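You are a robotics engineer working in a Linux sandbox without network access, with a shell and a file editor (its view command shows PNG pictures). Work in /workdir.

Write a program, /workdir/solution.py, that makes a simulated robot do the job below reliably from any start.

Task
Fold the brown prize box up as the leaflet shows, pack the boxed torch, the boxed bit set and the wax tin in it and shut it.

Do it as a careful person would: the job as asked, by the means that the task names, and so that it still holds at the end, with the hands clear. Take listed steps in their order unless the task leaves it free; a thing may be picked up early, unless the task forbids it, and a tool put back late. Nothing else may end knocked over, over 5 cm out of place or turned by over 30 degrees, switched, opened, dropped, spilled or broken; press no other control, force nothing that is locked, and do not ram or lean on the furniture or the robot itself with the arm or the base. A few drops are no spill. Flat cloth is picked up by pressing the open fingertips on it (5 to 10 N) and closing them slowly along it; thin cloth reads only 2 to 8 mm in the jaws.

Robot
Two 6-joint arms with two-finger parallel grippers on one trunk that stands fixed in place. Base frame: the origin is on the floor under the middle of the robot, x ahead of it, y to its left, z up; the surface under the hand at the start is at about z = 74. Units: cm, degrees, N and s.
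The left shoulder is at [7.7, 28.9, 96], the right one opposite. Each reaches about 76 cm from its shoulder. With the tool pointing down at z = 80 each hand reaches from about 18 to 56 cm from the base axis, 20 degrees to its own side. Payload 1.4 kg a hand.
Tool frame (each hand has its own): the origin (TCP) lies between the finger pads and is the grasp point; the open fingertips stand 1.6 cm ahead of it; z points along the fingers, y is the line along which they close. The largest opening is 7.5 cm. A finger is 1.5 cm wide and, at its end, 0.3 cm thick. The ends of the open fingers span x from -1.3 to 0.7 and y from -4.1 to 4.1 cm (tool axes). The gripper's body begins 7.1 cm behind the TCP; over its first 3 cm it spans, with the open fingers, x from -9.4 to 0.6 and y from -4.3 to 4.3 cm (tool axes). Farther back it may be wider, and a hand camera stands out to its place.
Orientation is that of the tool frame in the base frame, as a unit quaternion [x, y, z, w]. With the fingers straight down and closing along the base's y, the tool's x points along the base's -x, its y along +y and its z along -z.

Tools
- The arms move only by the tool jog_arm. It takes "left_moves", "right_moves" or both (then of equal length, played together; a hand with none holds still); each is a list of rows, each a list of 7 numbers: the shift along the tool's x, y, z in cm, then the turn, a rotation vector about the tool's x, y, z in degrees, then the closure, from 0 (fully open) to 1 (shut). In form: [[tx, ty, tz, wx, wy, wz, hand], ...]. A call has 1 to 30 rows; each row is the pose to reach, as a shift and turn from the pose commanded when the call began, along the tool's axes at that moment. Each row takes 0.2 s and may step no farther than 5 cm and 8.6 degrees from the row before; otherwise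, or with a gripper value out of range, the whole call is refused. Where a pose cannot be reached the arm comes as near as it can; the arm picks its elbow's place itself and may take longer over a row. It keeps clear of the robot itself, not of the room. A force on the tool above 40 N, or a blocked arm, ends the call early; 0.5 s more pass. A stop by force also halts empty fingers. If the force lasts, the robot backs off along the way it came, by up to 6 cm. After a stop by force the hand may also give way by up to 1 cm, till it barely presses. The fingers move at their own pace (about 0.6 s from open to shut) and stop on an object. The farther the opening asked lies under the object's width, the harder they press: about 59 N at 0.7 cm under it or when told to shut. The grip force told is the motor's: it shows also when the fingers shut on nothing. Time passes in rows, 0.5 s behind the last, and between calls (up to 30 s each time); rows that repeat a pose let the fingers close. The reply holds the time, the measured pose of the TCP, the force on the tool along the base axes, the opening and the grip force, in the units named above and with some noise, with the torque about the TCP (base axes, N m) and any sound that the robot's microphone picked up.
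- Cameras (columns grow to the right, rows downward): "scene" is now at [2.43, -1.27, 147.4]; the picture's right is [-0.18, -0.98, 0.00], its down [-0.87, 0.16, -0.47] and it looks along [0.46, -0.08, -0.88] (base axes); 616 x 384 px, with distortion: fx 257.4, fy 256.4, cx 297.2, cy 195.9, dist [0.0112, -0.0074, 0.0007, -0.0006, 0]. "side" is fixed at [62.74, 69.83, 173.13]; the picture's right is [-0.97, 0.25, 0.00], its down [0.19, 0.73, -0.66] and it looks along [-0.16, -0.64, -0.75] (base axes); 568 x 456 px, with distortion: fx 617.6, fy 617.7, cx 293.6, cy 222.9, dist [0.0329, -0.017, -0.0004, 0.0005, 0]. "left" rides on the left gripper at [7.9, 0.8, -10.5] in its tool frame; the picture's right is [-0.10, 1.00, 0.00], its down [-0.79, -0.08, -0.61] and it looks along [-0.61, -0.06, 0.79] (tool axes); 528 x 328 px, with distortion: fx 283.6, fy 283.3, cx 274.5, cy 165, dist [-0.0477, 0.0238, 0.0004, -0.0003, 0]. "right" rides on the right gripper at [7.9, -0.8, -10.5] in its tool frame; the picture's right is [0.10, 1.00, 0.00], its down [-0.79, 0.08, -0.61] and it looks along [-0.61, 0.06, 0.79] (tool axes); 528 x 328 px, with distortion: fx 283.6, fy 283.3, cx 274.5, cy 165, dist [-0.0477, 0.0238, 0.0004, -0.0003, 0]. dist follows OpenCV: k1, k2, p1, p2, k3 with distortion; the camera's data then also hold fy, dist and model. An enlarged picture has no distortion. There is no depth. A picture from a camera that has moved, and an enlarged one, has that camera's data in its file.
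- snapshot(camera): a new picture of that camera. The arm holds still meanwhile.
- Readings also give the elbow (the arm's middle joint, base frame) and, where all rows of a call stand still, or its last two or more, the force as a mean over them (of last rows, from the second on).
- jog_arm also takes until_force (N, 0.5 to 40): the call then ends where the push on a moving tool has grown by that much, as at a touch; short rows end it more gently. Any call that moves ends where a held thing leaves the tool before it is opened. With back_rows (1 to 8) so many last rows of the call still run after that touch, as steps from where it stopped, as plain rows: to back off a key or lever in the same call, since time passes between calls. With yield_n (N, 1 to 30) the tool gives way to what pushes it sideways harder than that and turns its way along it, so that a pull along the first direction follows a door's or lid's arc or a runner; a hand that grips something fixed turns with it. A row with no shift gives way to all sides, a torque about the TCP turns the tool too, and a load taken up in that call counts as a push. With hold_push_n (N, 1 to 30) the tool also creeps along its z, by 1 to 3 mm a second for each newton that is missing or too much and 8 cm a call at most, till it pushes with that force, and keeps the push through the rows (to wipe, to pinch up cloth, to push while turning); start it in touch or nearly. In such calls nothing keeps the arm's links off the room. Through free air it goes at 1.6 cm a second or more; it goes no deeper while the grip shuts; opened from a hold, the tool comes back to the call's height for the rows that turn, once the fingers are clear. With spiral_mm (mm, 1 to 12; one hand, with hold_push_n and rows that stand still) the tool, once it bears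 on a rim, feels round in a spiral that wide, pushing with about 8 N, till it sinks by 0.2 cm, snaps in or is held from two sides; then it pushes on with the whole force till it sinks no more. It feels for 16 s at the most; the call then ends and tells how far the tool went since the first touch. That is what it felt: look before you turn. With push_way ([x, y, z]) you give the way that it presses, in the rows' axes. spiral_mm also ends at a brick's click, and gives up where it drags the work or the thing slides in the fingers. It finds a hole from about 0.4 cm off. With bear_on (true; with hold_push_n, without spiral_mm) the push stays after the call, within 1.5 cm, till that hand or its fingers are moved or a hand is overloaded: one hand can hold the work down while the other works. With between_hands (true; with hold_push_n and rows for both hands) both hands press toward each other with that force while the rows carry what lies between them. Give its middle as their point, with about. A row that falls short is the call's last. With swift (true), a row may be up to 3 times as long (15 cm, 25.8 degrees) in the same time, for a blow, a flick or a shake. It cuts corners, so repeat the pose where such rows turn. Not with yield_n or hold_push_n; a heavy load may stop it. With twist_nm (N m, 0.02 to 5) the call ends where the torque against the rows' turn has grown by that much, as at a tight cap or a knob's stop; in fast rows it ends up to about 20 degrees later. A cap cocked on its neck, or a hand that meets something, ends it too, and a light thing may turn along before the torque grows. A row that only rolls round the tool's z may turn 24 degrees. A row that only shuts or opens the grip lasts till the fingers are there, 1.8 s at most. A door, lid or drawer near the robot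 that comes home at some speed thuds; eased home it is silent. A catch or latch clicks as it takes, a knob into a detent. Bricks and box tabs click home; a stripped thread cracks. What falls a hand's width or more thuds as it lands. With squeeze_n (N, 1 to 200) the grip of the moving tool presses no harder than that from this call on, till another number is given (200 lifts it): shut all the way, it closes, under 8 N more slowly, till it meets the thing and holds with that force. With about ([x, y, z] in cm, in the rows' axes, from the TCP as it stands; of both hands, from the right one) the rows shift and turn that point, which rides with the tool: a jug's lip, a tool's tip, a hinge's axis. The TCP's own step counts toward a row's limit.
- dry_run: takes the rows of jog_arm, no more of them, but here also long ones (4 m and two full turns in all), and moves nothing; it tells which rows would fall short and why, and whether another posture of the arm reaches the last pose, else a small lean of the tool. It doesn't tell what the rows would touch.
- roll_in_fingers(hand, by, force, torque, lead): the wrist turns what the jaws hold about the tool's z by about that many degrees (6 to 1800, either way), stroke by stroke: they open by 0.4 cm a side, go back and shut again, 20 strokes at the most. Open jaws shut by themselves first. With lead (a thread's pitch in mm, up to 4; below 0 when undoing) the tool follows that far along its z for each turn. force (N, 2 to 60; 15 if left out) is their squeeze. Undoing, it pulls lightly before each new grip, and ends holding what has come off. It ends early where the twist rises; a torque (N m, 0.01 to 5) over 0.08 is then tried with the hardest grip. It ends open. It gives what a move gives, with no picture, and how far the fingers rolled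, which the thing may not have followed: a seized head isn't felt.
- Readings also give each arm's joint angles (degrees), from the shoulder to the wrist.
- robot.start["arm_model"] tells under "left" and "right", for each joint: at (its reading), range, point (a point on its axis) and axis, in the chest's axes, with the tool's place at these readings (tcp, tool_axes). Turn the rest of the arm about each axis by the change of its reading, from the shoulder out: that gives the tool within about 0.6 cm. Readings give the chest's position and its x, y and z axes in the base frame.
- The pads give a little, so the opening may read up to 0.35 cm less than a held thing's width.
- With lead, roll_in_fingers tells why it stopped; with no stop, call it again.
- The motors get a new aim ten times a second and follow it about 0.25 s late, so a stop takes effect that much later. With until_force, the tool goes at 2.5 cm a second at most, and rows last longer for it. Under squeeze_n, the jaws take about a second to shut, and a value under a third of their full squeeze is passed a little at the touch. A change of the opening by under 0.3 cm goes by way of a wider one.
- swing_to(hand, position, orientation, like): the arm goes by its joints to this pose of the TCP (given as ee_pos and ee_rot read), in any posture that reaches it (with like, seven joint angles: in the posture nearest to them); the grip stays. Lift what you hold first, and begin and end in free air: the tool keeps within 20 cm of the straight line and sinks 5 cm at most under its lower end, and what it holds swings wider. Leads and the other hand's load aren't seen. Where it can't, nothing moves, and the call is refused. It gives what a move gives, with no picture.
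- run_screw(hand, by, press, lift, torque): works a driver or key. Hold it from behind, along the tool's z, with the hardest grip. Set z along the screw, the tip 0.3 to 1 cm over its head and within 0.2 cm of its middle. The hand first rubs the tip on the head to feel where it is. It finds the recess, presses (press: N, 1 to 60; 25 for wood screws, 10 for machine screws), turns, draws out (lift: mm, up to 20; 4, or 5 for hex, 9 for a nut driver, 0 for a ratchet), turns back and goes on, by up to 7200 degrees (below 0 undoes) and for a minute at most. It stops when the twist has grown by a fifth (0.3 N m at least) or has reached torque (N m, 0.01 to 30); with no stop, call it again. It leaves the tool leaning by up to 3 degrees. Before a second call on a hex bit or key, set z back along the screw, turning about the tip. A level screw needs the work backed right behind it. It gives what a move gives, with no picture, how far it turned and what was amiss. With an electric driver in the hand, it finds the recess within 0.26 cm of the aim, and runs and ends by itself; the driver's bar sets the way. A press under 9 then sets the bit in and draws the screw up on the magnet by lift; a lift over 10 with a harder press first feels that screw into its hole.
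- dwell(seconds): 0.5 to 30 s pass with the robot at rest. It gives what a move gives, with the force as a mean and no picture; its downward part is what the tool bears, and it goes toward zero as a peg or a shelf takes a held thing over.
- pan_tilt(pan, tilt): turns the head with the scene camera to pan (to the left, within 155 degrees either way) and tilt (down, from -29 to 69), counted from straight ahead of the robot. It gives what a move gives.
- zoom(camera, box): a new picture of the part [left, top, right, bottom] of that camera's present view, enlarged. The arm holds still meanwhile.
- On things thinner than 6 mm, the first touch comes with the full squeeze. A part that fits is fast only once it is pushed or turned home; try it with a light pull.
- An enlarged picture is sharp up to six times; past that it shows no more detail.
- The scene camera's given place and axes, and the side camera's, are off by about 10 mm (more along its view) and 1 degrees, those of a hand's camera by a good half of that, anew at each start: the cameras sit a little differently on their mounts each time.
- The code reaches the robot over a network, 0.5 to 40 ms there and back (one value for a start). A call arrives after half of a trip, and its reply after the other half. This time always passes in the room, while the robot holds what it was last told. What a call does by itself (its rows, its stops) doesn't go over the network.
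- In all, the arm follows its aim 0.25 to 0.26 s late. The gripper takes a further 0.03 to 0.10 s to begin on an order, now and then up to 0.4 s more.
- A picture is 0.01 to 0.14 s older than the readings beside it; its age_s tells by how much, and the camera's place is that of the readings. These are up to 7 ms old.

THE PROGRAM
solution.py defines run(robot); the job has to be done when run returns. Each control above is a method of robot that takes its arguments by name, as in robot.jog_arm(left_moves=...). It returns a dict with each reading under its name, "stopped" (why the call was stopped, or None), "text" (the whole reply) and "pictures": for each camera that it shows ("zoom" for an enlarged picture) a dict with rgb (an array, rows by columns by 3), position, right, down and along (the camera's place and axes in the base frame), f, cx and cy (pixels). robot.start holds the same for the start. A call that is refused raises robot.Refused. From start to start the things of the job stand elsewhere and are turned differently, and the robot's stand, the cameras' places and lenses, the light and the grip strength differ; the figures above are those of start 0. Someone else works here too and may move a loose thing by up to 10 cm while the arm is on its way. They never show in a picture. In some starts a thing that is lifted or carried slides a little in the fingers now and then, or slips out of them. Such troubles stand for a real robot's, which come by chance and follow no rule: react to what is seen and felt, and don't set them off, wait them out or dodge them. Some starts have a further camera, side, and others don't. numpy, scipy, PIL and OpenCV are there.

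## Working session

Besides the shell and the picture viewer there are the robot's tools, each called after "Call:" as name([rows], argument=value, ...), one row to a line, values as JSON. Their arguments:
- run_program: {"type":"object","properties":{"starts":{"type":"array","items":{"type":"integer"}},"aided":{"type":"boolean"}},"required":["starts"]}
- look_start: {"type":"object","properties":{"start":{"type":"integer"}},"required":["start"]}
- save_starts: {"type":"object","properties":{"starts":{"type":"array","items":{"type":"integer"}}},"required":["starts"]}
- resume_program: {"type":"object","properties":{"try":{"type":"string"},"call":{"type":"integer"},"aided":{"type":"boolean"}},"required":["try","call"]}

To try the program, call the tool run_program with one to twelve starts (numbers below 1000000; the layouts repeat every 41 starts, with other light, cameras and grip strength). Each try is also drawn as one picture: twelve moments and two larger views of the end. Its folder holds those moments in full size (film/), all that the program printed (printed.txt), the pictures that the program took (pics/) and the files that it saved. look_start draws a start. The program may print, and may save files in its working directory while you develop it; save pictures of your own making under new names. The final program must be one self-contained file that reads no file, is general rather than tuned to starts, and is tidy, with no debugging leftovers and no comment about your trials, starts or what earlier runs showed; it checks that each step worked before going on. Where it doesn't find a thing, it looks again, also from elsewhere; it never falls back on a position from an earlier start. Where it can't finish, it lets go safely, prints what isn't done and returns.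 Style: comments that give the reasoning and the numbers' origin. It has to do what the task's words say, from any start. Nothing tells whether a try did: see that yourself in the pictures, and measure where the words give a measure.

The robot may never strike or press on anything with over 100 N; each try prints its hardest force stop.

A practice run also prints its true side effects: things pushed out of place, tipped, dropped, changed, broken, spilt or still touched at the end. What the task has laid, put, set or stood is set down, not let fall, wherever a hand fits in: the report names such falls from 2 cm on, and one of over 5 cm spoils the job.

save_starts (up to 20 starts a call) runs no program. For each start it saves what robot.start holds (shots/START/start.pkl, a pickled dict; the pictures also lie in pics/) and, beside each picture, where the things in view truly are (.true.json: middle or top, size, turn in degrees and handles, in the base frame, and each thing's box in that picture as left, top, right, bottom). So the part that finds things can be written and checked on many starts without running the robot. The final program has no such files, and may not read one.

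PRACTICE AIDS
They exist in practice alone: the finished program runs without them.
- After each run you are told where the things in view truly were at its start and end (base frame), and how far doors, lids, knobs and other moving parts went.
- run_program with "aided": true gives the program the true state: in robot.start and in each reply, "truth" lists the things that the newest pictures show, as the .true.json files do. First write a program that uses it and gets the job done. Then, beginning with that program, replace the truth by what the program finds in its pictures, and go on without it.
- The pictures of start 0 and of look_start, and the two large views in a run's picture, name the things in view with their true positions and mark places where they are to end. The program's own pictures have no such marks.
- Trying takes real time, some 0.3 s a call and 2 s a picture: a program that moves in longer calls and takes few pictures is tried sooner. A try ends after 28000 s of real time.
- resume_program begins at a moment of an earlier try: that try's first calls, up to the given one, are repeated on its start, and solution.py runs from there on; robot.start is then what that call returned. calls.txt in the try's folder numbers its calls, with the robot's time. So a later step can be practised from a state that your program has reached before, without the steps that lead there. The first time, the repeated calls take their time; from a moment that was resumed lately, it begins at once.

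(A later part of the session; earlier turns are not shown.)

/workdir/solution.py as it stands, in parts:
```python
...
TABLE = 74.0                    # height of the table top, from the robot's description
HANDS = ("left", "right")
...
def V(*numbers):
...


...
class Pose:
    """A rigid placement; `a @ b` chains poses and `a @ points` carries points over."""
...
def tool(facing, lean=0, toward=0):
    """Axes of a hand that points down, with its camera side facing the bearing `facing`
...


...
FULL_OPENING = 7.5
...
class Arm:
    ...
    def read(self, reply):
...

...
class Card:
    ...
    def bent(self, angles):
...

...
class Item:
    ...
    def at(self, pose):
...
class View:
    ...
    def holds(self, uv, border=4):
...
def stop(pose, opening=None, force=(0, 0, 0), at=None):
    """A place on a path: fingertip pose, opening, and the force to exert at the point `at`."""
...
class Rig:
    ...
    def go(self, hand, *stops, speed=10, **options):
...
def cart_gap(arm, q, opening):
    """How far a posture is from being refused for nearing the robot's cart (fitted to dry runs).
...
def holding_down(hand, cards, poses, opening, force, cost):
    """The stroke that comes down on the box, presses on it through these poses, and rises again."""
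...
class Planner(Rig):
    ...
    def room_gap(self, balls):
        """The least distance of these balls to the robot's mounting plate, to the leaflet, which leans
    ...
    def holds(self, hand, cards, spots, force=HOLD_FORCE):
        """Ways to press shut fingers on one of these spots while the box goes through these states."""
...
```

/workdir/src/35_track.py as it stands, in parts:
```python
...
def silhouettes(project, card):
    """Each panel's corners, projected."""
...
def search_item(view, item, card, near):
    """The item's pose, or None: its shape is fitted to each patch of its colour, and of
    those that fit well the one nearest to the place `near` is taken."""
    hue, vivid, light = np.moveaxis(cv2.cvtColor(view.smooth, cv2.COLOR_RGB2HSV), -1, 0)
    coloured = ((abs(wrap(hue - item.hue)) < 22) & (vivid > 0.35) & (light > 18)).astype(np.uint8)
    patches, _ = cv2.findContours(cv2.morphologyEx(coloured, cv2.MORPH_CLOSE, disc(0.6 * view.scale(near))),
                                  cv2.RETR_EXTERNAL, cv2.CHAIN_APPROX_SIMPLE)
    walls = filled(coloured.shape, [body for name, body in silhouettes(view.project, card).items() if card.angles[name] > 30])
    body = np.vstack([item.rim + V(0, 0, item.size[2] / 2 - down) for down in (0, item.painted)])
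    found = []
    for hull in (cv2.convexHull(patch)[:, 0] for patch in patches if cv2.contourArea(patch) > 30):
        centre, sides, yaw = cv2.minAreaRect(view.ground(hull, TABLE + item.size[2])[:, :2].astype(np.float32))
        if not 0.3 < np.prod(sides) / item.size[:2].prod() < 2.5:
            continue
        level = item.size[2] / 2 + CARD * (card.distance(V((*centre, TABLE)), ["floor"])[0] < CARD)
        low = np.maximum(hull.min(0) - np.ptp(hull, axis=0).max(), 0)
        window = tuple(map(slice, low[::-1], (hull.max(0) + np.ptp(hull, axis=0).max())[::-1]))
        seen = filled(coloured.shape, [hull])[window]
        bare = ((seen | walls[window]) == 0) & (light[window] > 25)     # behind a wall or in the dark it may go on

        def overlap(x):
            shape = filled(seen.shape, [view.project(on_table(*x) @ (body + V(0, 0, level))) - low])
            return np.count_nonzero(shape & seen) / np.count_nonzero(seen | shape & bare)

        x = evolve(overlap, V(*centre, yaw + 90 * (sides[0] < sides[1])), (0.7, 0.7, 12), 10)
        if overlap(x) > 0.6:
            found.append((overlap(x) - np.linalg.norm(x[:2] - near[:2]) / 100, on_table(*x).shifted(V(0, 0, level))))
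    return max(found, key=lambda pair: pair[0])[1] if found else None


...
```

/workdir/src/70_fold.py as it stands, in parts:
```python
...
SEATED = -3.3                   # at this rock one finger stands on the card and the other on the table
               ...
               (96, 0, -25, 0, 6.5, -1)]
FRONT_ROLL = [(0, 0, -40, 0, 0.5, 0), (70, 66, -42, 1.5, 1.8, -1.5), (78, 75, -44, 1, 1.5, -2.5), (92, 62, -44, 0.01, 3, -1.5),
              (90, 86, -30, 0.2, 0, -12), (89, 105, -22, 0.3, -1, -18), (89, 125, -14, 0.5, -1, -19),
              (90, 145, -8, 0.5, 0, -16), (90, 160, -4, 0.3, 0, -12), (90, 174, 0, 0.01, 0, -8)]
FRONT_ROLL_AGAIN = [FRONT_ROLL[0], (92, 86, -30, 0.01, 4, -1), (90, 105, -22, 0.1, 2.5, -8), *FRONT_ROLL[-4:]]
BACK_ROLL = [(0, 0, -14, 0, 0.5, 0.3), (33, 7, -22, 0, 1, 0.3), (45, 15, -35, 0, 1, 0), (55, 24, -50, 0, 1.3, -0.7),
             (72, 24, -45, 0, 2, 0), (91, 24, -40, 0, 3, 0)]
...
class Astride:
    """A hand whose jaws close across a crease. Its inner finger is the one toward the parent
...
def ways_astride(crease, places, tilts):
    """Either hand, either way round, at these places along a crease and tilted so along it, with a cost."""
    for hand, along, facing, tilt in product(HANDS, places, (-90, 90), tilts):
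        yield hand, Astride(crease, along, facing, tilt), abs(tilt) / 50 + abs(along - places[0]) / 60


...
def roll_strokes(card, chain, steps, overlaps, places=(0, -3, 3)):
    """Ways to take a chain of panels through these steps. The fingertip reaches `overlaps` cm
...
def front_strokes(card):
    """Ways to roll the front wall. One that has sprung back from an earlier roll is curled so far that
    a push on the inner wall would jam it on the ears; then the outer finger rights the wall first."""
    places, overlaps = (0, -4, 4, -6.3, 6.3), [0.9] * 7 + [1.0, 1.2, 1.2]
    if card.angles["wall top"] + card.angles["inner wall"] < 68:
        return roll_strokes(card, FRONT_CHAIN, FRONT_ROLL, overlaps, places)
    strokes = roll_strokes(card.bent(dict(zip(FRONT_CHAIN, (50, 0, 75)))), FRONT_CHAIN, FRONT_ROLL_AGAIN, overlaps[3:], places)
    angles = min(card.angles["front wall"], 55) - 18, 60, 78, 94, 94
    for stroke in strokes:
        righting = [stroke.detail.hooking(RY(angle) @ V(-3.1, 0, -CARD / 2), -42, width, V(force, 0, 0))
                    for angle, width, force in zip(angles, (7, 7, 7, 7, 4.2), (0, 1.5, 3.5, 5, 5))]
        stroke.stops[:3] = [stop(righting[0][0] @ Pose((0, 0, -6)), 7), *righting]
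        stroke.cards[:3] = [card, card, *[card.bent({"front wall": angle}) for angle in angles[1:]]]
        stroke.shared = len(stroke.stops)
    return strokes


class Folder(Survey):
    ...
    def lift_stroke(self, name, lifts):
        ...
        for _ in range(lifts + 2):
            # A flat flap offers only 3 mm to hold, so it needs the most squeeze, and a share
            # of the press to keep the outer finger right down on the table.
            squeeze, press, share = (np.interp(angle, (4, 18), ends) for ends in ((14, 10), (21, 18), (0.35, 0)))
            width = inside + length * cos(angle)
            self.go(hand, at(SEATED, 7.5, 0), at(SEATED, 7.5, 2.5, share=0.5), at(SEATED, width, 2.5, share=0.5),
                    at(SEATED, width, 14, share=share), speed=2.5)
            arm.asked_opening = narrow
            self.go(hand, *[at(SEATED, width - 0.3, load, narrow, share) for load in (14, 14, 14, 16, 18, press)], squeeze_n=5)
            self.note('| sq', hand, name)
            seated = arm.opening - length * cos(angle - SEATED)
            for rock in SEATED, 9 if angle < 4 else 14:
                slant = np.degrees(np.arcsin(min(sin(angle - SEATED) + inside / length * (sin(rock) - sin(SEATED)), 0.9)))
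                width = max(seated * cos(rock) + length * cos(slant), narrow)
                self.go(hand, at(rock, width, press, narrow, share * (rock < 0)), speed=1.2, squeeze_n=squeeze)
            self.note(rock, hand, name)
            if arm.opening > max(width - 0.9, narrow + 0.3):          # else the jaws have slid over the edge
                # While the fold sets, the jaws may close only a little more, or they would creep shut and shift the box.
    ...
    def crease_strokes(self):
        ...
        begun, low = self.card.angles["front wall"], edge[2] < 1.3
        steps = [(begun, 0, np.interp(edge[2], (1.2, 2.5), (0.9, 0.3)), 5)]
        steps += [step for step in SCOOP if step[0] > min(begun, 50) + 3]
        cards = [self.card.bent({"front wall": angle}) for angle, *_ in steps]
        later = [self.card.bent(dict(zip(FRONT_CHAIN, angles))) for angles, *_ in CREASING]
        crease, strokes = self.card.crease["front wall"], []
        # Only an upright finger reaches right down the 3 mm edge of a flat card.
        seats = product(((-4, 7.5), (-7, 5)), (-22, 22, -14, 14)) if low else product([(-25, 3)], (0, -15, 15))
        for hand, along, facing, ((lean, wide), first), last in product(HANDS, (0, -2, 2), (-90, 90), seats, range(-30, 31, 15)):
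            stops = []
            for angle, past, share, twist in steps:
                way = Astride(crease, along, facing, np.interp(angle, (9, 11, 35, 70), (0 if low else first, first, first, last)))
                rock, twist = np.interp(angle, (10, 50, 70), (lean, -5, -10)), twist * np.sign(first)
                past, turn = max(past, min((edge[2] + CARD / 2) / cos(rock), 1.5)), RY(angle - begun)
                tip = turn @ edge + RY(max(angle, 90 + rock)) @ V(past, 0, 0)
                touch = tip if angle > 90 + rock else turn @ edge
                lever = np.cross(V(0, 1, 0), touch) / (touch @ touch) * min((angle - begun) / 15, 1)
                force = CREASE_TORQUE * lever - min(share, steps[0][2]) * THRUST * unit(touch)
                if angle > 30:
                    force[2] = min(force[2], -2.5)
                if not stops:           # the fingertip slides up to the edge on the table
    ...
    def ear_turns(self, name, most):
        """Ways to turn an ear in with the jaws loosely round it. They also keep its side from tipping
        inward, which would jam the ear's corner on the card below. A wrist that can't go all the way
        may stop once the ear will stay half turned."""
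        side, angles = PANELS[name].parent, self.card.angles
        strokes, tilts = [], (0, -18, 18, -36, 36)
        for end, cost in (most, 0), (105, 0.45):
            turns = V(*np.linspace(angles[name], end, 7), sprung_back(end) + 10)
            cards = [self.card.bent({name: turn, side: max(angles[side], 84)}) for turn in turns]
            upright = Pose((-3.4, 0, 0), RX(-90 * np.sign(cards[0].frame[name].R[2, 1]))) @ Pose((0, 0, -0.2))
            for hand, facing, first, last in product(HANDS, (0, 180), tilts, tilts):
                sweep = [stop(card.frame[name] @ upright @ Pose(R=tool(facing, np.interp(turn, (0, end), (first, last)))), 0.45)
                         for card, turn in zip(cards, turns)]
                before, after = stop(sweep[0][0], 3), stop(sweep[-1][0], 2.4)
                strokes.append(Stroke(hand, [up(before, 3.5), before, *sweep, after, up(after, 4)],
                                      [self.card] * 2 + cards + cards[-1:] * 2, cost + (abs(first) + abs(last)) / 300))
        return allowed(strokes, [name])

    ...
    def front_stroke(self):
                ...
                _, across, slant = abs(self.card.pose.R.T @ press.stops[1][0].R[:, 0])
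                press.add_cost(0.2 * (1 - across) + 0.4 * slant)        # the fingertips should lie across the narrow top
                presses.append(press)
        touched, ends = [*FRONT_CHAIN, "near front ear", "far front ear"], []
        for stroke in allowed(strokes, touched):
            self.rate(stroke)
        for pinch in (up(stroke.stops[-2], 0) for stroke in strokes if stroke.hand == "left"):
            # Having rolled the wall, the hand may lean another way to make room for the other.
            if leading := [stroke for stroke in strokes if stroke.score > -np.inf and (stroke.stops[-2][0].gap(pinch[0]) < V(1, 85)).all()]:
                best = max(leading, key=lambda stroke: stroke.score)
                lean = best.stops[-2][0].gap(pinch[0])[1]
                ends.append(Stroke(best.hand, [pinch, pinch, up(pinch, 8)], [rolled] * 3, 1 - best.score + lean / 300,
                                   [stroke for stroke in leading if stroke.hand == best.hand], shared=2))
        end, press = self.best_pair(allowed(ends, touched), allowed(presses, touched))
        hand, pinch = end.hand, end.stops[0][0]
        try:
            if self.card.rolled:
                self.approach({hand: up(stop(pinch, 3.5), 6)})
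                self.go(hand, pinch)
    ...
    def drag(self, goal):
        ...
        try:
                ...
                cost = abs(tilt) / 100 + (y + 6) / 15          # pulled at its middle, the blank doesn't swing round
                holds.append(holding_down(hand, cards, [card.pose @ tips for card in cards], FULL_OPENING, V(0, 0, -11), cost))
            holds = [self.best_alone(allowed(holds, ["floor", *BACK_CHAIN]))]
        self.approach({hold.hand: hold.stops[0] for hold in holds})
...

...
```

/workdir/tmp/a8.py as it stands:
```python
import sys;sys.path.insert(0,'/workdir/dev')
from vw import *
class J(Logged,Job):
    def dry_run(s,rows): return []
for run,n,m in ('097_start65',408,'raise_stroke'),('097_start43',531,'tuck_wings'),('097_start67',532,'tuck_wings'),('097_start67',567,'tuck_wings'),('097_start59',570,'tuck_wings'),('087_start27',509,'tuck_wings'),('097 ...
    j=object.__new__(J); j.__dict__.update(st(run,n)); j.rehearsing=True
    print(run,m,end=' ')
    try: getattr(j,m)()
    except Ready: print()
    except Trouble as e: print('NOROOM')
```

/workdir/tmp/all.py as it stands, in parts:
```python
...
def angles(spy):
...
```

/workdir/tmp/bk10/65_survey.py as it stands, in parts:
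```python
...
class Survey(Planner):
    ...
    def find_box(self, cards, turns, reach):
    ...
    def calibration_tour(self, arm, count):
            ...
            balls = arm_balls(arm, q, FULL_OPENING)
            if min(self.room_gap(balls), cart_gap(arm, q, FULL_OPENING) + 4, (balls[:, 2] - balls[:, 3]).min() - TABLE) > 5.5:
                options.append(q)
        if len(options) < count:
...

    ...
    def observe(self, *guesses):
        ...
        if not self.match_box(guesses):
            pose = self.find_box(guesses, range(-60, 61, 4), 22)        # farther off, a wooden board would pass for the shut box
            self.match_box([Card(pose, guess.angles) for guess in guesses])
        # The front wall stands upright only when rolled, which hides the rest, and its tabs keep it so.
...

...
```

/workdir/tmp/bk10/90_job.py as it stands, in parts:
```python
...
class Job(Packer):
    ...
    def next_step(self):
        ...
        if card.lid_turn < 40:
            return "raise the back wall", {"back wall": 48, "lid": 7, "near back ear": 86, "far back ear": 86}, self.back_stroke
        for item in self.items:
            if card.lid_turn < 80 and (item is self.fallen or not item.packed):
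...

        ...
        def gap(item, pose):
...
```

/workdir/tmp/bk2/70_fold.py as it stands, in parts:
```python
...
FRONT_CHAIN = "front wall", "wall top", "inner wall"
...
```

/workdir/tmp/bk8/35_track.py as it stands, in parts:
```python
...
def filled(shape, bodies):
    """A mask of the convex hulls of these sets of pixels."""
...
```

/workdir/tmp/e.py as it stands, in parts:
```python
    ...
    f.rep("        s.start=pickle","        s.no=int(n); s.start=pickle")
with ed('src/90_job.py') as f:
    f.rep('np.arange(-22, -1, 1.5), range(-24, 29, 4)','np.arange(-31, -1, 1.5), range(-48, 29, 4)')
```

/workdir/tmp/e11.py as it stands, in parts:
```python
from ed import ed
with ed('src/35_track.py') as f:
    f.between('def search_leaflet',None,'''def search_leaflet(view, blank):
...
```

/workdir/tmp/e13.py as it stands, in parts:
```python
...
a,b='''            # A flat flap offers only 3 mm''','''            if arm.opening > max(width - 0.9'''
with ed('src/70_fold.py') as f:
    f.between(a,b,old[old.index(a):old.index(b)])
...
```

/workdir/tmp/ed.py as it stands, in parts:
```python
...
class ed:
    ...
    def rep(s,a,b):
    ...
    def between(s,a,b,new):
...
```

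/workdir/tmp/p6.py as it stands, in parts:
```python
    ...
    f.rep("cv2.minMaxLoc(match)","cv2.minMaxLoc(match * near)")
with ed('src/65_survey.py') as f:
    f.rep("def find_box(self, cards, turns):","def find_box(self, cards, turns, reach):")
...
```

```bash
cd /workdir && cat > tmp/e14.py <<'E'
from ed import ed
with ed('src/35_track.py') as f:
    f.rep('''    walls = filled(coloured.shape, [body for name, body in silhouettes(view.project, card).items() if card.angles[name] > 30])
''','''    bodies = silhouettes(view.project, card)
    walls = filled(coloured.shape, [body for name, body in bodies.items() if card.angles[name] > 30])
''')
with ed('src/65_survey.py') as f:
    f.rep('''            if min(self.room_gap(balls), cart_gap(arm, q, FULL_OPENING) + 4, (balls[:, 2] - balls[:, 3]).min() - TABLE) > 5.5:
''','''            height = (balls[:, 2] - balls[:, 3]).min() - TABLE
            if min(self.room_gap(balls), cart_gap(arm, q, FULL_OPENING) + 4, height) > 5.5:
''')
    f.rep('''            pose = self.find_box(guesses, range(-60, 61, 4), 22)        # farther off, a wooden board would pass for the shut box
''','''            # Farther off than this, a wooden board would pass for the shut box.
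            pose = self.find_box(guesses, range(-60, 61, 4), 22)
''')
with ed('src/70_fold.py') as f:
    f.between('FRONT_ROLL = [','FRONT_ROLL_AGAIN =','''FRONT_ROLL = [(0, 0, -40, 0, 0.5, 0), (70, 66, -42, 1.5, 1.8, -1.5), (78, 75, -44, 1, 1.5, -2.5),
              (92, 62, -44, 0.01, 3, -1.5), (90, 86, -30, 0.2, 0, -12), (89, 105, -22, 0.3, -1, -18),
              (89, 125, -14, 0.5, -1, -19), (90, 145, -8, 0.5, 0, -16), (90, 160, -4, 0.3, 0, -12),
              (90, 174, 0, 0.01, 0, -8)]
''')
    f.rep('''    strokes = roll_strokes(card.bent(dict(zip(FRONT_CHAIN, (50, 0, 75)))), FRONT_CHAIN, FRONT_ROLL_AGAIN, overlaps[3:], places)
''','''    curled = card.bent(dict(zip(FRONT_CHAIN, (50, 0, 75))))
    strokes = roll_strokes(curled, FRONT_CHAIN, FRONT_ROLL_AGAIN, overlaps[3:], places)
''')
    f.rep('''            self.go(hand, *[at(SEATED, width - 0.3, load, narrow, share) for load in (14, 14, 14, 16, 18, press)], squeeze_n=5)
''','''            loads = 14, 14, 14, 16, 18, press
            self.go(hand, *[at(SEATED, width - 0.3, load, narrow, share) for load in loads], squeeze_n=5)
''')
    f.rep('''in product(HANDS, (0, -2, 2), (-90, 90), seats, range(-30, 31, 15)):
''','''in product(
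                HANDS, (0, -2, 2), (-90, 90), seats, range(-30, 31, 15)):
''')
    f.rep('''                way = Astride(crease, along, facing, np.interp(angle, (9, 11, 35, 70), (0 if low else first, first, first, last)))
''','''                tilt = np.interp(angle, (9, 11, 35, 70), (0 if low else first, first, first, last))
                way = Astride(crease, along, facing, tilt)
''')
    f.rep('''                sweep = [stop(card.frame[name] @ upright @ Pose(R=tool(facing, np.interp(turn, (0, end), (first, last)))), 0.45)
                         for card, turn in zip(cards, turns)]
''','''                sweep = [stop(card.frame[name] @ upright @ Pose(R=tool(facing, tilt)), 0.45)
                         for card, tilt in zip(cards, np.interp(turns, (0, end), (first, last)))]
''')
    f.rep('''            if leading := [stroke for stroke in strokes if stroke.score > -np.inf and (stroke.stops[-2][0].gap(pinch[0]) < V(1, 85)).all()]:
''','''            if leading := [stroke for stroke in strokes
                           if stroke.score > -np.inf and (stroke.stops[-2][0].gap(pinch[0]) < V(1, 85)).all()]:
''')
    f.rep('''                holds.append(holding_down(hand, cards, [card.pose @ tips for card in cards], FULL_OPENING, V(0, 0, -11), cost))
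''','''                poses = [card.pose @ tips for card in cards]
                holds.append(holding_down(hand, cards, poses, FULL_OPENING, V(0, 0, -11), cost))
''')
with ed('src/90_job.py') as f:
    f.rep('''            return "raise the back wall", {"back wall": 48, "lid": 7, "near back ear": 86, "far back ear": 86}, self.back_stroke
''','''            raised = {"back wall": 48, "lid": 7, "near back ear": 86, "far back ear": 86}
            return "raise the back wall", raised, self.back_stroke
''')
E
PYTHONPATH=tmp python tmp/e14.py; sed -n '/def ear_turns/,/return allowed/p' src/70_fold.py | sed -n '5,9p'; bash build.sh && awk 'length>125' solution.py | wc -l; (OMP_NUM_THREADS=1 ALL=1 timeout 400 python dev/mock1.py 5 | tail -3 | cut -c1-400 & OMP_NUM_THREADS=1 timeout 200 python tmp/a8.py; wait); python -c "import ast;ast.parse(open('/workdir/solution.py').read())"; grep -c harness solution.py; mkdir -p tmp/bk11; cp src/*.py tmp/bk11
```

```text
        side, angles = PANELS[name].parent, self.card.angles
        strokes, tilts = [], (0, -18, 18, -36, 36)
        for end, cost in (most, 0), (105, 0.45):
            turns = V(*np.linspace(angles[name], end, 7), sprung_back(end) + 10)
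            cards = [self.card.bent({name: turn, side: max(angles[side], 84)}) for turn in turns]
0
097_start65 raise_stroke <1.00 l[ 0 15]z[0 6] r[-4 -4]z[0 0]> 
097_start43 tuck_wings <0.39 r[-7 -4]z[ 1 -8] l[11 -2]z[0 6]> <0.94 r[ -3 -22]z[ 0 -5] l[-5  7]z[1 3]> 
097_start67 tuck_wings <0.26 r[-7 -4]z[ 1 -6] l[11 -2]z[0 6]> <0.84 r[ -3 -21]z[ 0 -5] l[-5  7]z[1 3]> 
097_start67 tuck_wings NOROOM
097_start59 tuck_wings <0.46 r[-7 -4]z[ 1 -8] l[11 -2]z[0 6]> <0.88 r[ -3 -21]z[ 0 -5] l[0 7]z[0 3]> 
087_start27 tuck_wings <0.52 r[-7 -4]z[ 1 -8] l[11 -2]z[1 6]> <0.90 r[ -3 -21]z[ 0 -5] l[-5  7]z[1 3]> 
097_start48 front_stroke <0.57 l[-4  7]z[-6  0] r[7 7]z[-1 -3]> <0.81 l[-4  8]z[0 7] r[ 0 -4]z[-2 -5]> 
5 e33 cal cal (46,-18,-4)l9 liNSr8 beNSr2 (40,-16,0)l9 liFSr8 beFSr6 beNFEr6 beFFEl3 crIWl3 (41,-8,0)r10 roFWl8l8 (41,-8,12)r10 beNBEr6 beFBEr4 liNWr8 beNWr6 liFWr7 beFWr7 liLFr8 beLFr5 liLr9 raBWr7 paBTl7/68 paBBSl7/36 paWTr9/288 shLr1r8l7r8 T792 cpu50
0
```

```bash
cd /workdir && wc solution.py && grep -n "self.note\|self.peek\|truth" solution.py | head; python -c "import solution"
```

```text
  2443  17013 135433 solution.py
```

Call:
run_program(starts=[30,31,32,33,34,35,36,37,38,39,40])

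```text
start 30: the program ran to its end; ended at 1173 s after 551 calls; force stops 0; side effects: none; picture: runs/099_start30/film.png
truly, at the start (base frame, cm): brown prize box middle [38.4, -25.5, 74.1], turned 155.0 degrees; boxed torch middle [54.5, 7.1, 75.3], turned 22.0 degrees; brown prize box inside top [38.3, -25.6, 74.3], turned 155.0 degrees; boxed bit set middle [32.9, 4.9, 75.0], turned 140.0 degrees; wax tin middle [42.5, 17.0, 75.0], turned -24.0 degrees; brown prize box right front ear middle [33.0, -12.0, 74.1], turned to -0.0 degrees (shut 90.0, open 0.0); brown prize box right side middle [28.7, -20.9, 74.1], turned to 0.0 degrees (shut 90.0, open 0.0); brown prize box front wall middle [42.6, -16.7, 74.1], turned to -0.0 degrees (shut 90.0, open 0.0); brown prize box wall top middle [43.6, -14.5, 74.1], turned to -0.0 degrees (shut 90.0, open 0.0); brown prize box right back ear middle [24.6, -29.6, 74.1], turned to 0.0 degrees (shut 90.0, open 0.0); brown prize box inner wall middle [44.6, -12.4, 74.1], turned to 0.0 degrees (shut 90.0, open 0.0); steel ball middle [37.3, 27.0, 75.9], turned -90.0 degrees; brown prize box back wall middle [34.2, -34.3, 74.1], turned to -0.0 degrees (shut 90.0, open 0.0); teal cell middle [41.5, 28.8, 75.7], turned -90.0 degrees; steel ball middle [37.3, 31.0, 75.9], turned -90.0 degrees; brown prize box left front ear middle [52.3, -21.1, 74.1], turned to -0.0 degrees (shut 90.0, open 0.0)
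truly, at the end (base frame, cm): brown prize box middle [36.2, -7.1, 74.1], turned -173.0 degrees; boxed torch middle [34.4, -4.7, 75.6], turned -159.0 degrees; brown prize box inside top [36.3, -7.3, 74.3], turned -173.0 degrees; boxed bit set middle [40.7, -9.7, 75.3], turned 96.0 degrees; wax tin middle [33.9, -11.6, 75.3], turned 86.0 degrees; thumb nut middle [30.2, 34.5, 74.6], turned -90.0 degrees; thumb nut middle [30.2, 40.5, 74.6], turned -90.0 degrees; steel ball middle [37.3, 35.0, 75.9], turned -90.0 degrees; steel ball middle [37.3, 39.0, 75.9], turned -90.0 degrees; steel ball middle [37.3, 31.0, 75.9], turned -90.0 degrees; steel ball middle [37.3, 27.0, 75.9], turned -90.0 degrees; teal cell middle [41.5, 37.2, 75.7], turned -90.0 degrees; teal cell middle [41.5, 28.8, 75.7], turned -90.0 degrees; control board middle [46.4, 33.0, 76.8], turned -90.0 degrees; parts rest middle [45.5, 33.0, 74.8], turned -90.0 degrees; brown prize box right back ear middle [30.8, -15.0, 76.2], turned to 92.5 degrees (shut 90.0, open 0.0)
truly, parts that move: brown prize box right front ear turns from 90 (shut) to 0 (open) degrees: -0 at the start, -3.8 to 142.8 on the way, 89.5 at the end; brown prize box right side turns from 90 (shut) to 0 (open) degrees: 0 at the start, 0 to 137.3 on the way, 88.8 at the end; brown prize box front wall turns from 90 (shut) to 0 (open) degrees: -0 at the start, -0.2 to 94.4 on the way, 89.3 at the end; brown prize box wall top turns from 90 (shut) to 0 (open) degrees: -0 at the start, -0.3 to 86.6 on the way, 85.2 at the end; brown prize box right back ear turns from 90 (shut) to 0 (open) degrees: 0 at the start, -4 to 158.1 on the way, 92.5 at the end; brown prize box inner wall turns from 90 (shut) to 0 (open) degrees: 0 at the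 start, 0 to 121.3 on the way, 93.8 at the end; brown prize box back wall turns from 90 (shut) to 0 (open) degrees: -0 at the start, -0.7 to 90.8 on the way, 90.7 at the end; brown prize box left front ear turns from 90 (shut) to 0 (open) degrees: -0 at the start, -3.4 to 143 on the way, 89.5 at the end

start 31: the program ran to its end; ended at 1258 s after 565 calls; force stops 0; side effects: none; picture: runs/099_start31/film.png
truly, at the start (base frame, cm): brown prize box middle [48.3, -18.1, 74.1], turned 172.0 degrees; boxed torch middle [68.1, 3.7, 75.3], turned 147.0 degrees; brown prize box inside top [48.2, -18.2, 74.3], turned 172.0 degrees; boxed bit set middle [40.6, 11.7, 75.0], turned 178.0 degrees; wax tin middle [47.1, 2.7, 75.0], turned 75.0 degrees; brown prize box right side middle [37.7, -16.6, 74.1], turned to 0.0 degrees (shut 90.0, open 0.0); brown prize box right front ear middle [39.1, -6.8, 74.1], turned to -0.0 degrees (shut 90.0, open 0.0); brown prize box right back ear middle [36.3, -26.1, 74.1], turned to 0.0 degrees (shut 90.0, open 0.0); steel ball middle [47.3, 22.0, 75.9], turned -90.0 degrees; thumb nut middle [40.2, 29.5, 74.6], turned -90.0 degrees; steel ball middle [47.3, 26.0, 75.9], turned -90.0 degrees; steel ball middle [47.3, 30.0, 75.9], turned -90.0 degrees; teal cell middle [51.5, 23.8, 75.7], turned -90.0 degrees; brown prize box front wall middle [49.6, -8.4, 74.1], turned to -0.0 degrees (shut 90.0, open 0.0); brown prize box wall top middle [50.0, -6.1, 74.1], turned to 0.0 degrees (shut 90.0, open 0.0); brown prize box back wall middle [46.9, -27.7, 74.1], turned to -0.0 degrees (shut 90.0, open 0.0)
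truly, at the end (base frame, cm): brown prize box middle [40.7, -4.7, 74.1], turned -169.0 degrees; boxed torch middle [39.9, -8.5, 75.6], turned 177.0 degrees; brown prize box inside top [40.7, -4.9, 74.3], turned -169.0 degrees; boxed bit set middle [37.7, -2.2, 75.3], turned -171.0 degrees; wax tin middle [44.9, -2.4, 75.3], turned 36.0 degrees; thumb nut middle [40.2, 35.5, 74.6], turned -90.0 degrees; thumb nut middle [40.2, 29.5, 74.6], turned -90.0 degrees; steel ball middle [47.3, 34.0, 75.9], turned -90.0 degrees; steel ball middle [47.3, 30.0, 75.9], turned -90.0 degrees; steel ball middle [47.3, 26.0, 75.9], turned -90.0 degrees; brown prize box right back ear middle [35.9, -13.1, 76.2], turned to 89.5 degrees (shut 90.0, open 0.0); steel ball middle [47.3, 22.0, 75.9], turned -90.0 degrees; teal cell middle [51.5, 32.2, 75.7], turned -90.0 degrees; teal cell middle [51.5, 23.8, 75.7], turned -90.0 degrees; brown prize box back wall middle [42.1, -12.2, 76.2], turned to 89.9 degrees (shut 90.0, open 0.0); brown prize box right lid wing middle [32.6, -6.6, 76.4], turned to 87.3 degrees (shut 90.0, open 0.0)
truly, parts that move: brown prize box right side turns from 90 (shut) to 0 (open) degrees: 0 at the start, 0 to 136.9 on the way, 89.8 at the end; brown prize box right front ear turns from 90 (shut) to 0 (open) degrees: -0 at the start, -3.3 to 146.2 on the way, 89.5 at the end; brown prize box right back ear turns from 90 (shut) to 0 (open) degrees: 0 at the start, -3.5 to 151.8 on the way, 89.5 at the end; brown prize box front wall turns from 90 (shut) to 0 (open) degrees: -0 at the start, -0.7 to 92 on the way, 89.3 at the end; brown prize box wall top turns from 90 (shut) to 0 (open) degrees: 0 at the start, -0.3 to 88 on the way, 85.7 at the end;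 brown prize box back wall turns from 90 (shut) to 0 (open) degrees: -0 at the start, -0.5 to 90.7 on the way, 89.9 at the end; brown prize box right lid wing turns from 90 (shut) to 0 (open) degrees: 0 at the start, 0 to 118 on the way, 87.3 at the end; brown prize box lid turns from 90 (shut) to 0 (open) degrees: 0 at the start, -1.5 to 92.8 on the way, 92.8 at the end

start 32: the program ran to its end; ended at 1195 s after 569 calls; force stops 3, the hardest at 40 N; side effects: none; picture: runs/099_start32/film.png
truly, at the start (base frame, cm): brown prize box middle [39.6, -9.7, 74.1], turned 177.0 degrees; boxed torch middle [39.8, 17.2, 75.3], turned 32.0 degrees; brown prize box inside top [39.6, -9.9, 74.3], turned 177.0 degrees; boxed bit set middle [55.5, 21.6, 75.0], turned -62.0 degrees; wax tin middle [28.2, 20.6, 75.0], turned 140.0 degrees; brown prize box right side middle [28.9, -9.2, 74.1], turned to 0.0 degrees (shut 90.0, open 0.0); brown prize box right front ear middle [29.4, 0.7, 74.1], turned to -0.0 degrees (shut 90.0, open 0.0); brown prize box front wall middle [40.1, 0.0, 74.1], turned to -0.0 degrees (shut 90.0, open 0.0); brown prize box right back ear middle [28.4, -18.8, 74.1], turned to 0.0 degrees (shut 90.0, open 0.0); brown prize box wall top middle [40.2, 2.4, 74.1], turned to 0.0 degrees (shut 90.0, open 0.0); steel ball middle [37.3, 32.0, 75.9], turned -90.0 degrees; brown prize box inner wall middle [40.3, 4.7, 74.1], turned to 0.0 degrees (shut 90.0, open 0.0); steel ball middle [37.3, 36.0, 75.9], turned -90.0 degrees; brown prize box back wall middle [39.1, -19.5, 74.1], turned to -0.0 degrees (shut 90.0, open 0.0); teal cell middle [41.5, 33.8, 75.7], turned -90.0 degrees; thumb nut middle [30.2, 39.5, 74.6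], turned -90.0 degrees
truly, at the end (base frame, cm): brown prize box middle [35.6, -5.8, 74.1], turned -174.0 degrees; boxed torch middle [33.7, -3.6, 75.6], turned -159.0 degrees; brown prize box inside top [35.6, -6.0, 74.3], turned -174.0 degrees; boxed bit set middle [38.9, -7.8, 75.3], turned -159.0 degrees; wax tin middle [32.4, -10.5, 75.3], turned 82.0 degrees; thumb nut middle [30.2, 39.5, 74.6], turned -90.0 degrees; steel ball middle [37.3, 36.0, 75.9], turned -90.0 degrees; steel ball middle [37.3, 32.0, 75.9], turned -90.0 degrees; steel ball middle [37.3, 40.0, 75.9], turned -90.0 degrees; thumb nut middle [30.2, 45.5, 74.6], turned -90.0 degrees; steel ball middle [37.3, 44.0, 75.9], turned -90.0 degrees; teal cell middle [41.5, 33.8, 75.7], turned -90.0 degrees; teal cell middle [41.5, 42.2, 75.7], turned -90.0 degrees; control board middle [46.4, 38.0, 76.8], turned -90.0 degrees; parts rest middle [45.5, 38.0, 74.8], turned -90.0 degrees; brown prize box right back ear middle [30.1, -13.7, 76.2], turned to 90.5 degrees (shut 90.0, open 0.0)
truly, parts that move: brown prize box right side turns from 90 (shut) to 0 (open) degrees: 0 at the start, 0 to 137 on the way, 88.9 at the end; brown prize box right front ear turns from 90 (shut) to 0 (open) degrees: -0 at the start, -3.4 to 144.2 on the way, 89.5 at the end; brown prize box front wall turns from 90 (shut) to 0 (open) degrees: -0 at the start, -0.5 to 91.4 on the way, 89.3 at the end; brown prize box right back ear turns from 90 (shut) to 0 (open) degrees: 0 at the start, -3.6 to 149.7 on the way, 90.5 at the end; brown prize box wall top turns from 90 (shut) to 0 (open) degrees: 0 at the start, -0.1 to 88 on the way, 85.7 at the end; brown prize box inner wall turns from 90 (shut) to 0 (open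) degrees: 0 at the start, -0.9 to 122.2 on the way, 93.3 at the end; brown prize box back wall turns from 90 (shut) to 0 (open) degrees: -0 at the start, -0.6 to 90.7 on the way, 90.6 at the end; brown prize box right lid wing turns from 90 (shut) to 0 (open) degrees: 0 at the start, 0 to 122.8 on the way, 86.1 at the end

start 33: the program ran to its end; ended at 1152 s after 550 calls; force stops 0; side effects: none; picture: runs/099_start33/film.png
truly, at the start (base frame, cm): brown prize box middle [54.0, -11.4, 74.1], turned 154.0 degrees; boxed torch middle [64.6, 18.2, 75.3], turned 156.0 degrees; brown prize box inside top [53.9, -11.5, 74.3], turned 154.0 degrees; boxed bit set middle [49.5, 20.6, 75.0], turned 114.0 degrees; wax tin middle [39.2, 17.5, 75.0], turned -129.0 degrees; brown prize box right back ear middle [40.2, -15.4, 74.1], turned to 0.0 degrees (shut 90.0, open 0.0); brown prize box right lid wing middle [36.8, -24.4, 74.1], turned to 0.0 degrees (shut 90.0, open 0.0); brown prize box right side middle [44.4, -6.7, 74.1], turned to 0.0 degrees (shut 90.0, open 0.0); brown prize box right front ear middle [48.8, 2.2, 74.1], turned to -0.0 degrees (shut 90.0, open 0.0); brown prize box back wall middle [49.7, -20.1, 74.1], turned to -0.0 degrees (shut 90.0, open 0.0); brown prize box lid middle [45.7, -28.4, 74.1], turned to 0.0 degrees (shut 90.0, open 0.0); steel ball middle [47.3, 32.0, 75.9], turned -90.0 degrees; steel ball middle [47.3, 36.0, 75.9], turned -90.0 degrees; brown prize box lid flap middle [41.8, -36.2, 74.1], turned to 0.0 degrees (shut 90.0, open 0.0); thumb nut middle [40.2, 39.5, 74.6], turned -90.0 degrees; teal cell middle [51.5, 33.8, 75.7], turned -90.0 degrees
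truly, at the end (base frame, cm): brown prize box middle [39.8, -5.4, 74.1], turned -169.0 degrees; boxed torch middle [41.7, -10.1, 75.6], turned -168.0 degrees; brown prize box inside top [39.8, -5.6, 74.3], turned -169.0 degrees; boxed bit set middle [42.0, -3.9, 75.3], turned 25.0 degrees; wax tin middle [34.5, -5.4, 75.3], turned -111.0 degrees; thumb nut middle [40.2, 39.5, 74.6], turned -90.0 degrees; thumb nut middle [40.2, 45.5, 74.6], turned -90.0 degrees; steel ball middle [47.3, 36.0, 75.9], turned -90.0 degrees; steel ball middle [47.3, 40.0, 75.9], turned -90.0 degrees; steel ball middle [47.3, 32.0, 75.9], turned -90.0 degrees; brown prize box right back ear middle [35.0, -13.8, 76.2], turned to 89.9 degrees (shut 90.0, open 0.0); steel ball middle [47.3, 44.0, 75.9], turned -90.0 degrees; teal cell middle [51.5, 33.8, 75.7], turned -90.0 degrees; teal cell middle [51.5, 42.2, 75.7], turned -90.0 degrees; brown prize box back wall middle [41.3, -12.9, 76.2], turned to 90.5 degrees (shut 90.0, open 0.0); brown prize box right lid wing middle [31.7, -7.2, 76.4], turned to 87.3 degrees (shut 90.0, open 0.0)
truly, parts that move: brown prize box right back ear turns from 90 (shut) to 0 (open) degrees: 0 at the start, -4.9 to 148.6 on the way, 89.9 at the end; brown prize box right lid wing turns from 90 (shut) to 0 (open) degrees: 0 at the start, 0 to 125.3 on the way, 87.3 at the end; brown prize box right side turns from 90 (shut) to 0 (open) degrees: 0 at the start, 0 to 137.9 on the way, 89.8 at the end; brown prize box right front ear turns from 90 (shut) to 0 (open) degrees: -0 at the start, -4.7 to 143.5 on the way, 89.5 at the end; brown prize box back wall turns from 90 (shut) to 0 (open) degrees: -0 at the start, -0.6 to 90.7 on the way, 90.5 at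 the end; brown prize box lid turns from 90 (shut) to 0 (open) degrees: 0 at the start, -0.4 to 92.1 on the way, 92.1 at the end; brown prize box lid flap turns from 90 (shut) to 0 (open) degrees: 0 at the start, 0 to 141.3 on the way, 88.2 at the end; brown prize box front wall turns from 90 (shut) to 0 (open) degrees: -0 at the start, -0 to 91.1 on the way, 89.3 at the end

start 34: the program ran to its end; ended at 1236 s after 567 calls; force stops 0; side effects: none; picture: runs/099_start34/film.png
truly, at the start (base frame, cm): brown prize box middle [50.8, -19.3, 74.1], turned 159.0 degrees; boxed torch middle [53.7, 8.1, 75.3], turned 174.0 degrees; brown prize box inside top [50.8, -19.5, 74.3], turned 159.0 degrees; boxed bit set middle [42.8, 15.2, 75.0], turned -106.0 degrees; wax tin middle [68.0, 7.4, 75.0], turned 61.0 degrees; steel ball middle [47.3, 27.0, 75.9], turned -90.0 degrees; brown prize box right side middle [40.9, -15.4, 74.1], turned to 0.0 degrees (shut 90.0, open 0.0); brown prize box right back ear middle [37.4, -24.4, 74.1], turned to 0.0 degrees (shut 90.0, open 0.0); brown prize box right front ear middle [44.5, -6.2, 74.1], turned to -0.0 degrees (shut 90.0, open 0.0); steel ball middle [47.3, 31.0, 75.9], turned -90.0 degrees; thumb nut middle [40.2, 34.5, 74.6], turned -90.0 degrees; teal cell middle [51.5, 28.8, 75.7], turned -90.0 degrees; brown prize box right lid wing middle [34.8, -33.6, 74.1], turned to 0.0 degrees (shut 90.0, open 0.0); steel ball middle [47.3, 35.0, 75.9], turned -90.0 degrees; brown prize box back wall middle [47.3, -28.4, 74.1], turned to -0.0 degrees (shut 90.0, open 0.0); thumb nut middle [40.2, 40.5, 74.6], turned -90.0 degrees
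truly, at the end (base frame, cm): brown prize box middle [41.2, -7.5, 74.1], turned -174.0 degrees; boxed torch middle [39.5, -5.2, 75.6], turned -160.0 degrees; brown prize box inside top [41.2, -7.7, 74.3], turned -174.0 degrees; boxed bit set middle [44.6, -10.1, 75.3], turned -177.0 degrees; wax tin middle [37.5, -11.6, 75.3], turned -6.0 degrees; thumb nut middle [40.2, 34.5, 74.6], turned -90.0 degrees; thumb nut middle [40.2, 40.5, 74.6], turned -90.0 degrees; brown prize box right back ear middle [35.7, -15.5, 76.2], turned to 90.0 degrees (shut 90.0, open 0.0); teal cell middle [51.5, 37.2, 75.7], turned -90.0 degrees; brown prize box back wall middle [42.0, -15.1, 76.2], turned to 90.6 degrees (shut 90.0, open 0.0); teal cell middle [51.5, 28.8, 75.7], turned -90.0 degrees; brown prize box right lid wing middle [33.0, -8.7, 76.4], turned to 87.3 degrees (shut 90.0, open 0.0); brown prize box right side middle [32.6, -8.5, 76.2], turned to 89.3 degrees (shut 90.0, open 0.0); brown prize box lid middle [41.3, -8.0, 77.9], turned to 92.1 degrees (shut 90.0, open 0.0); control board middle [56.4, 33.0, 76.8], turned -90.0 degrees; brown prize box left back ear middle [48.3, -14.1, 76.2], turned to 91.8 degrees (shut 90.0, open 0.0)
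truly, parts that move: brown prize box right side turns from 90 (shut) to 0 (open) degrees: 0 at the start, 0 to 137.9 on the way, 89.3 at the end; brown prize box right back ear turns from 90 (shut) to 0 (open) degrees: 0 at the start, -7.3 to 148 on the way, 90 at the end; brown prize box right front ear turns from 90 (shut) to 0 (open) degrees: -0 at the start, -7.4 to 143.9 on the way, 89.5 at the end; brown prize box right lid wing turns from 90 (shut) to 0 (open) degrees: 0 at the start, 0 to 125 on the way, 87.3 at the end; brown prize box back wall turns from 90 (shut) to 0 (open) degrees: -0 at the start, -0.9 to 90.7 on the way, 90.6 at the end; brown prize box lid flap turns from 90 (shut) to 0 (open) degrees: 0 at the start, 0 to 141 on the way, 88.3 at the end; brown prize box lid turns from 90 (shut) to 0 (open) degrees: 0 at the start, -0.8 to 92.1 on the way, 92.1 at the end; brown prize box front wall turns from 90 (shut) to 0 (open) degrees: -0 at the start, -0.1 to 91.2 on the way, 89.3 at the end

start 35: the program ran to its end; ended at 1454 s after 719 calls; force stops 2, the hardest at 40 N; side effects: none; picture: runs/099_start35/film.png
truly, at the start (base frame, cm): brown prize box middle [32.5, -1.4, 74.1], turned -175.0 degrees; boxed torch middle [36.3, 22.4, 75.3], turned -104.0 degrees; brown prize box inside top [32.6, -1.6, 74.3], turned -175.0 degrees; boxed bit set middle [25.1, 23.2, 75.0], turned 133.0 degrees; wax tin middle [51.9, 16.5, 75.0], turned -34.0 degrees; brown prize box right side middle [21.9, -2.2, 74.1], turned to 0.0 degrees (shut 90.0, open 0.0); brown prize box back wall middle [33.3, -11.1, 74.1], turned to -0.0 degrees (shut 90.0, open 0.0); brown prize box front wall middle [31.8, 8.3, 74.1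], turned to -0.0 degrees (shut 90.0, open 0.0); brown prize box right back ear middle [22.7, -11.9, 74.1], turned to 0.0 degrees (shut 90.0, open 0.0); brown prize box right front ear middle [21.1, 7.6, 74.1], turned to -0.0 degrees (shut 90.0, open 0.0); brown prize box wall top middle [31.6, 10.7, 74.1], turned to 0.0 degrees (shut 90.0, open 0.0); brown prize box inner wall middle [31.4, 13.0, 74.1], turned to 0.0 degrees (shut 90.0, open 0.0); brown prize box left side middle [43.2, -0.5, 74.1], turned to 0.0 degrees (shut 90.0, open 0.0); brown prize box left back ear middle [44.0, -10.1, 74.1], turned to 0.0 degrees (shut 90.0, open 0.0); brown prize box left front ear middle [42.4, 9.3, 74.1], turned to -0.0 degrees (shut 90.0, open 0.0); brown prize box lid middle [34.1, -20.2, 74.1], turned to 0.0 degrees (shut 90.0, open 0.0)
truly, at the end (base frame, cm): brown prize box middle [34.4, -5.4, 74.1], turned -173.0 degrees; boxed torch middle [35.6, -9.1, 75.6], turned -159.0 degrees; brown prize box inside top [34.4, -5.6, 74.3], turned -173.0 degrees; boxed bit set middle [37.4, -2.0, 75.3], turned -173.0 degrees; wax tin middle [29.9, -5.0, 75.3], turned -161.0 degrees; steel ball middle [32.3, 37.0, 75.9], turned -90.0 degrees; steel ball middle [32.3, 41.0, 75.9], turned -90.0 degrees; steel ball middle [32.3, 45.0, 75.9], turned -90.0 degrees; thumb nut middle [25.2, 44.5, 74.6], turned -90.0 degrees; teal cell middle [36.5, 38.8, 75.7], turned -90.0 degrees; steel ball middle [32.3, 49.0, 75.9], turned -90.0 degrees; teal cell middle [36.5, 47.2, 75.7], turned -90.0 degrees; thumb nut middle [25.2, 50.5, 74.6], turned -90.0 degrees; control board middle [41.4, 43.0, 76.8], turned -90.0 degrees; parts rest middle [40.5, 43.0, 74.8], turned -90.0 degrees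; cell cover middle [47.3, 43.0, 75.9], turned -90.0 degrees
truly, parts that move: brown prize box right side turns from 90 (shut) to 0 (open) degrees: 0 at the start, 0 to 128.7 on the way, 88.8 at the end; brown prize box back wall turns from 90 (shut) to 0 (open) degrees: -0 at the start, -0.3 to 90.7 on the way, 90.4 at the end; brown prize box front wall turns from 90 (shut) to 0 (open) degrees: -0 at the start, -0.1 to 94 on the way, 89.3 at the end; brown prize box right back ear turns from 90 (shut) to 0 (open) degrees: 0 at the start, 0 to 152.3 on the way, 91.1 at the end; brown prize box right front ear turns from 90 (shut) to 0 (open) degrees: -0 at the start, -0 to 144.2 on the way, 89.5 at the end; brown prize box wall top turns from 90 (shut) to 0 (open) degrees: 0 at the start, -0.3 to 89.3 on the way, 86.1 at the end; brown prize box inner wall turns from 90 (shut) to 0 (open) degrees: 0 at the start, -0.6 to 124.3 on the way, 92.9 at the end; brown prize box left side turns from 90 (shut) to 0 (open) degrees: 0 at the start, 0 to 137.3 on the way, 88.9 at the end

start 36: the program ran to its end; ended at 1249 s after 613 calls; force stops 1, the hardest at 40 N; side effects: none; picture: runs/099_start36/film.png
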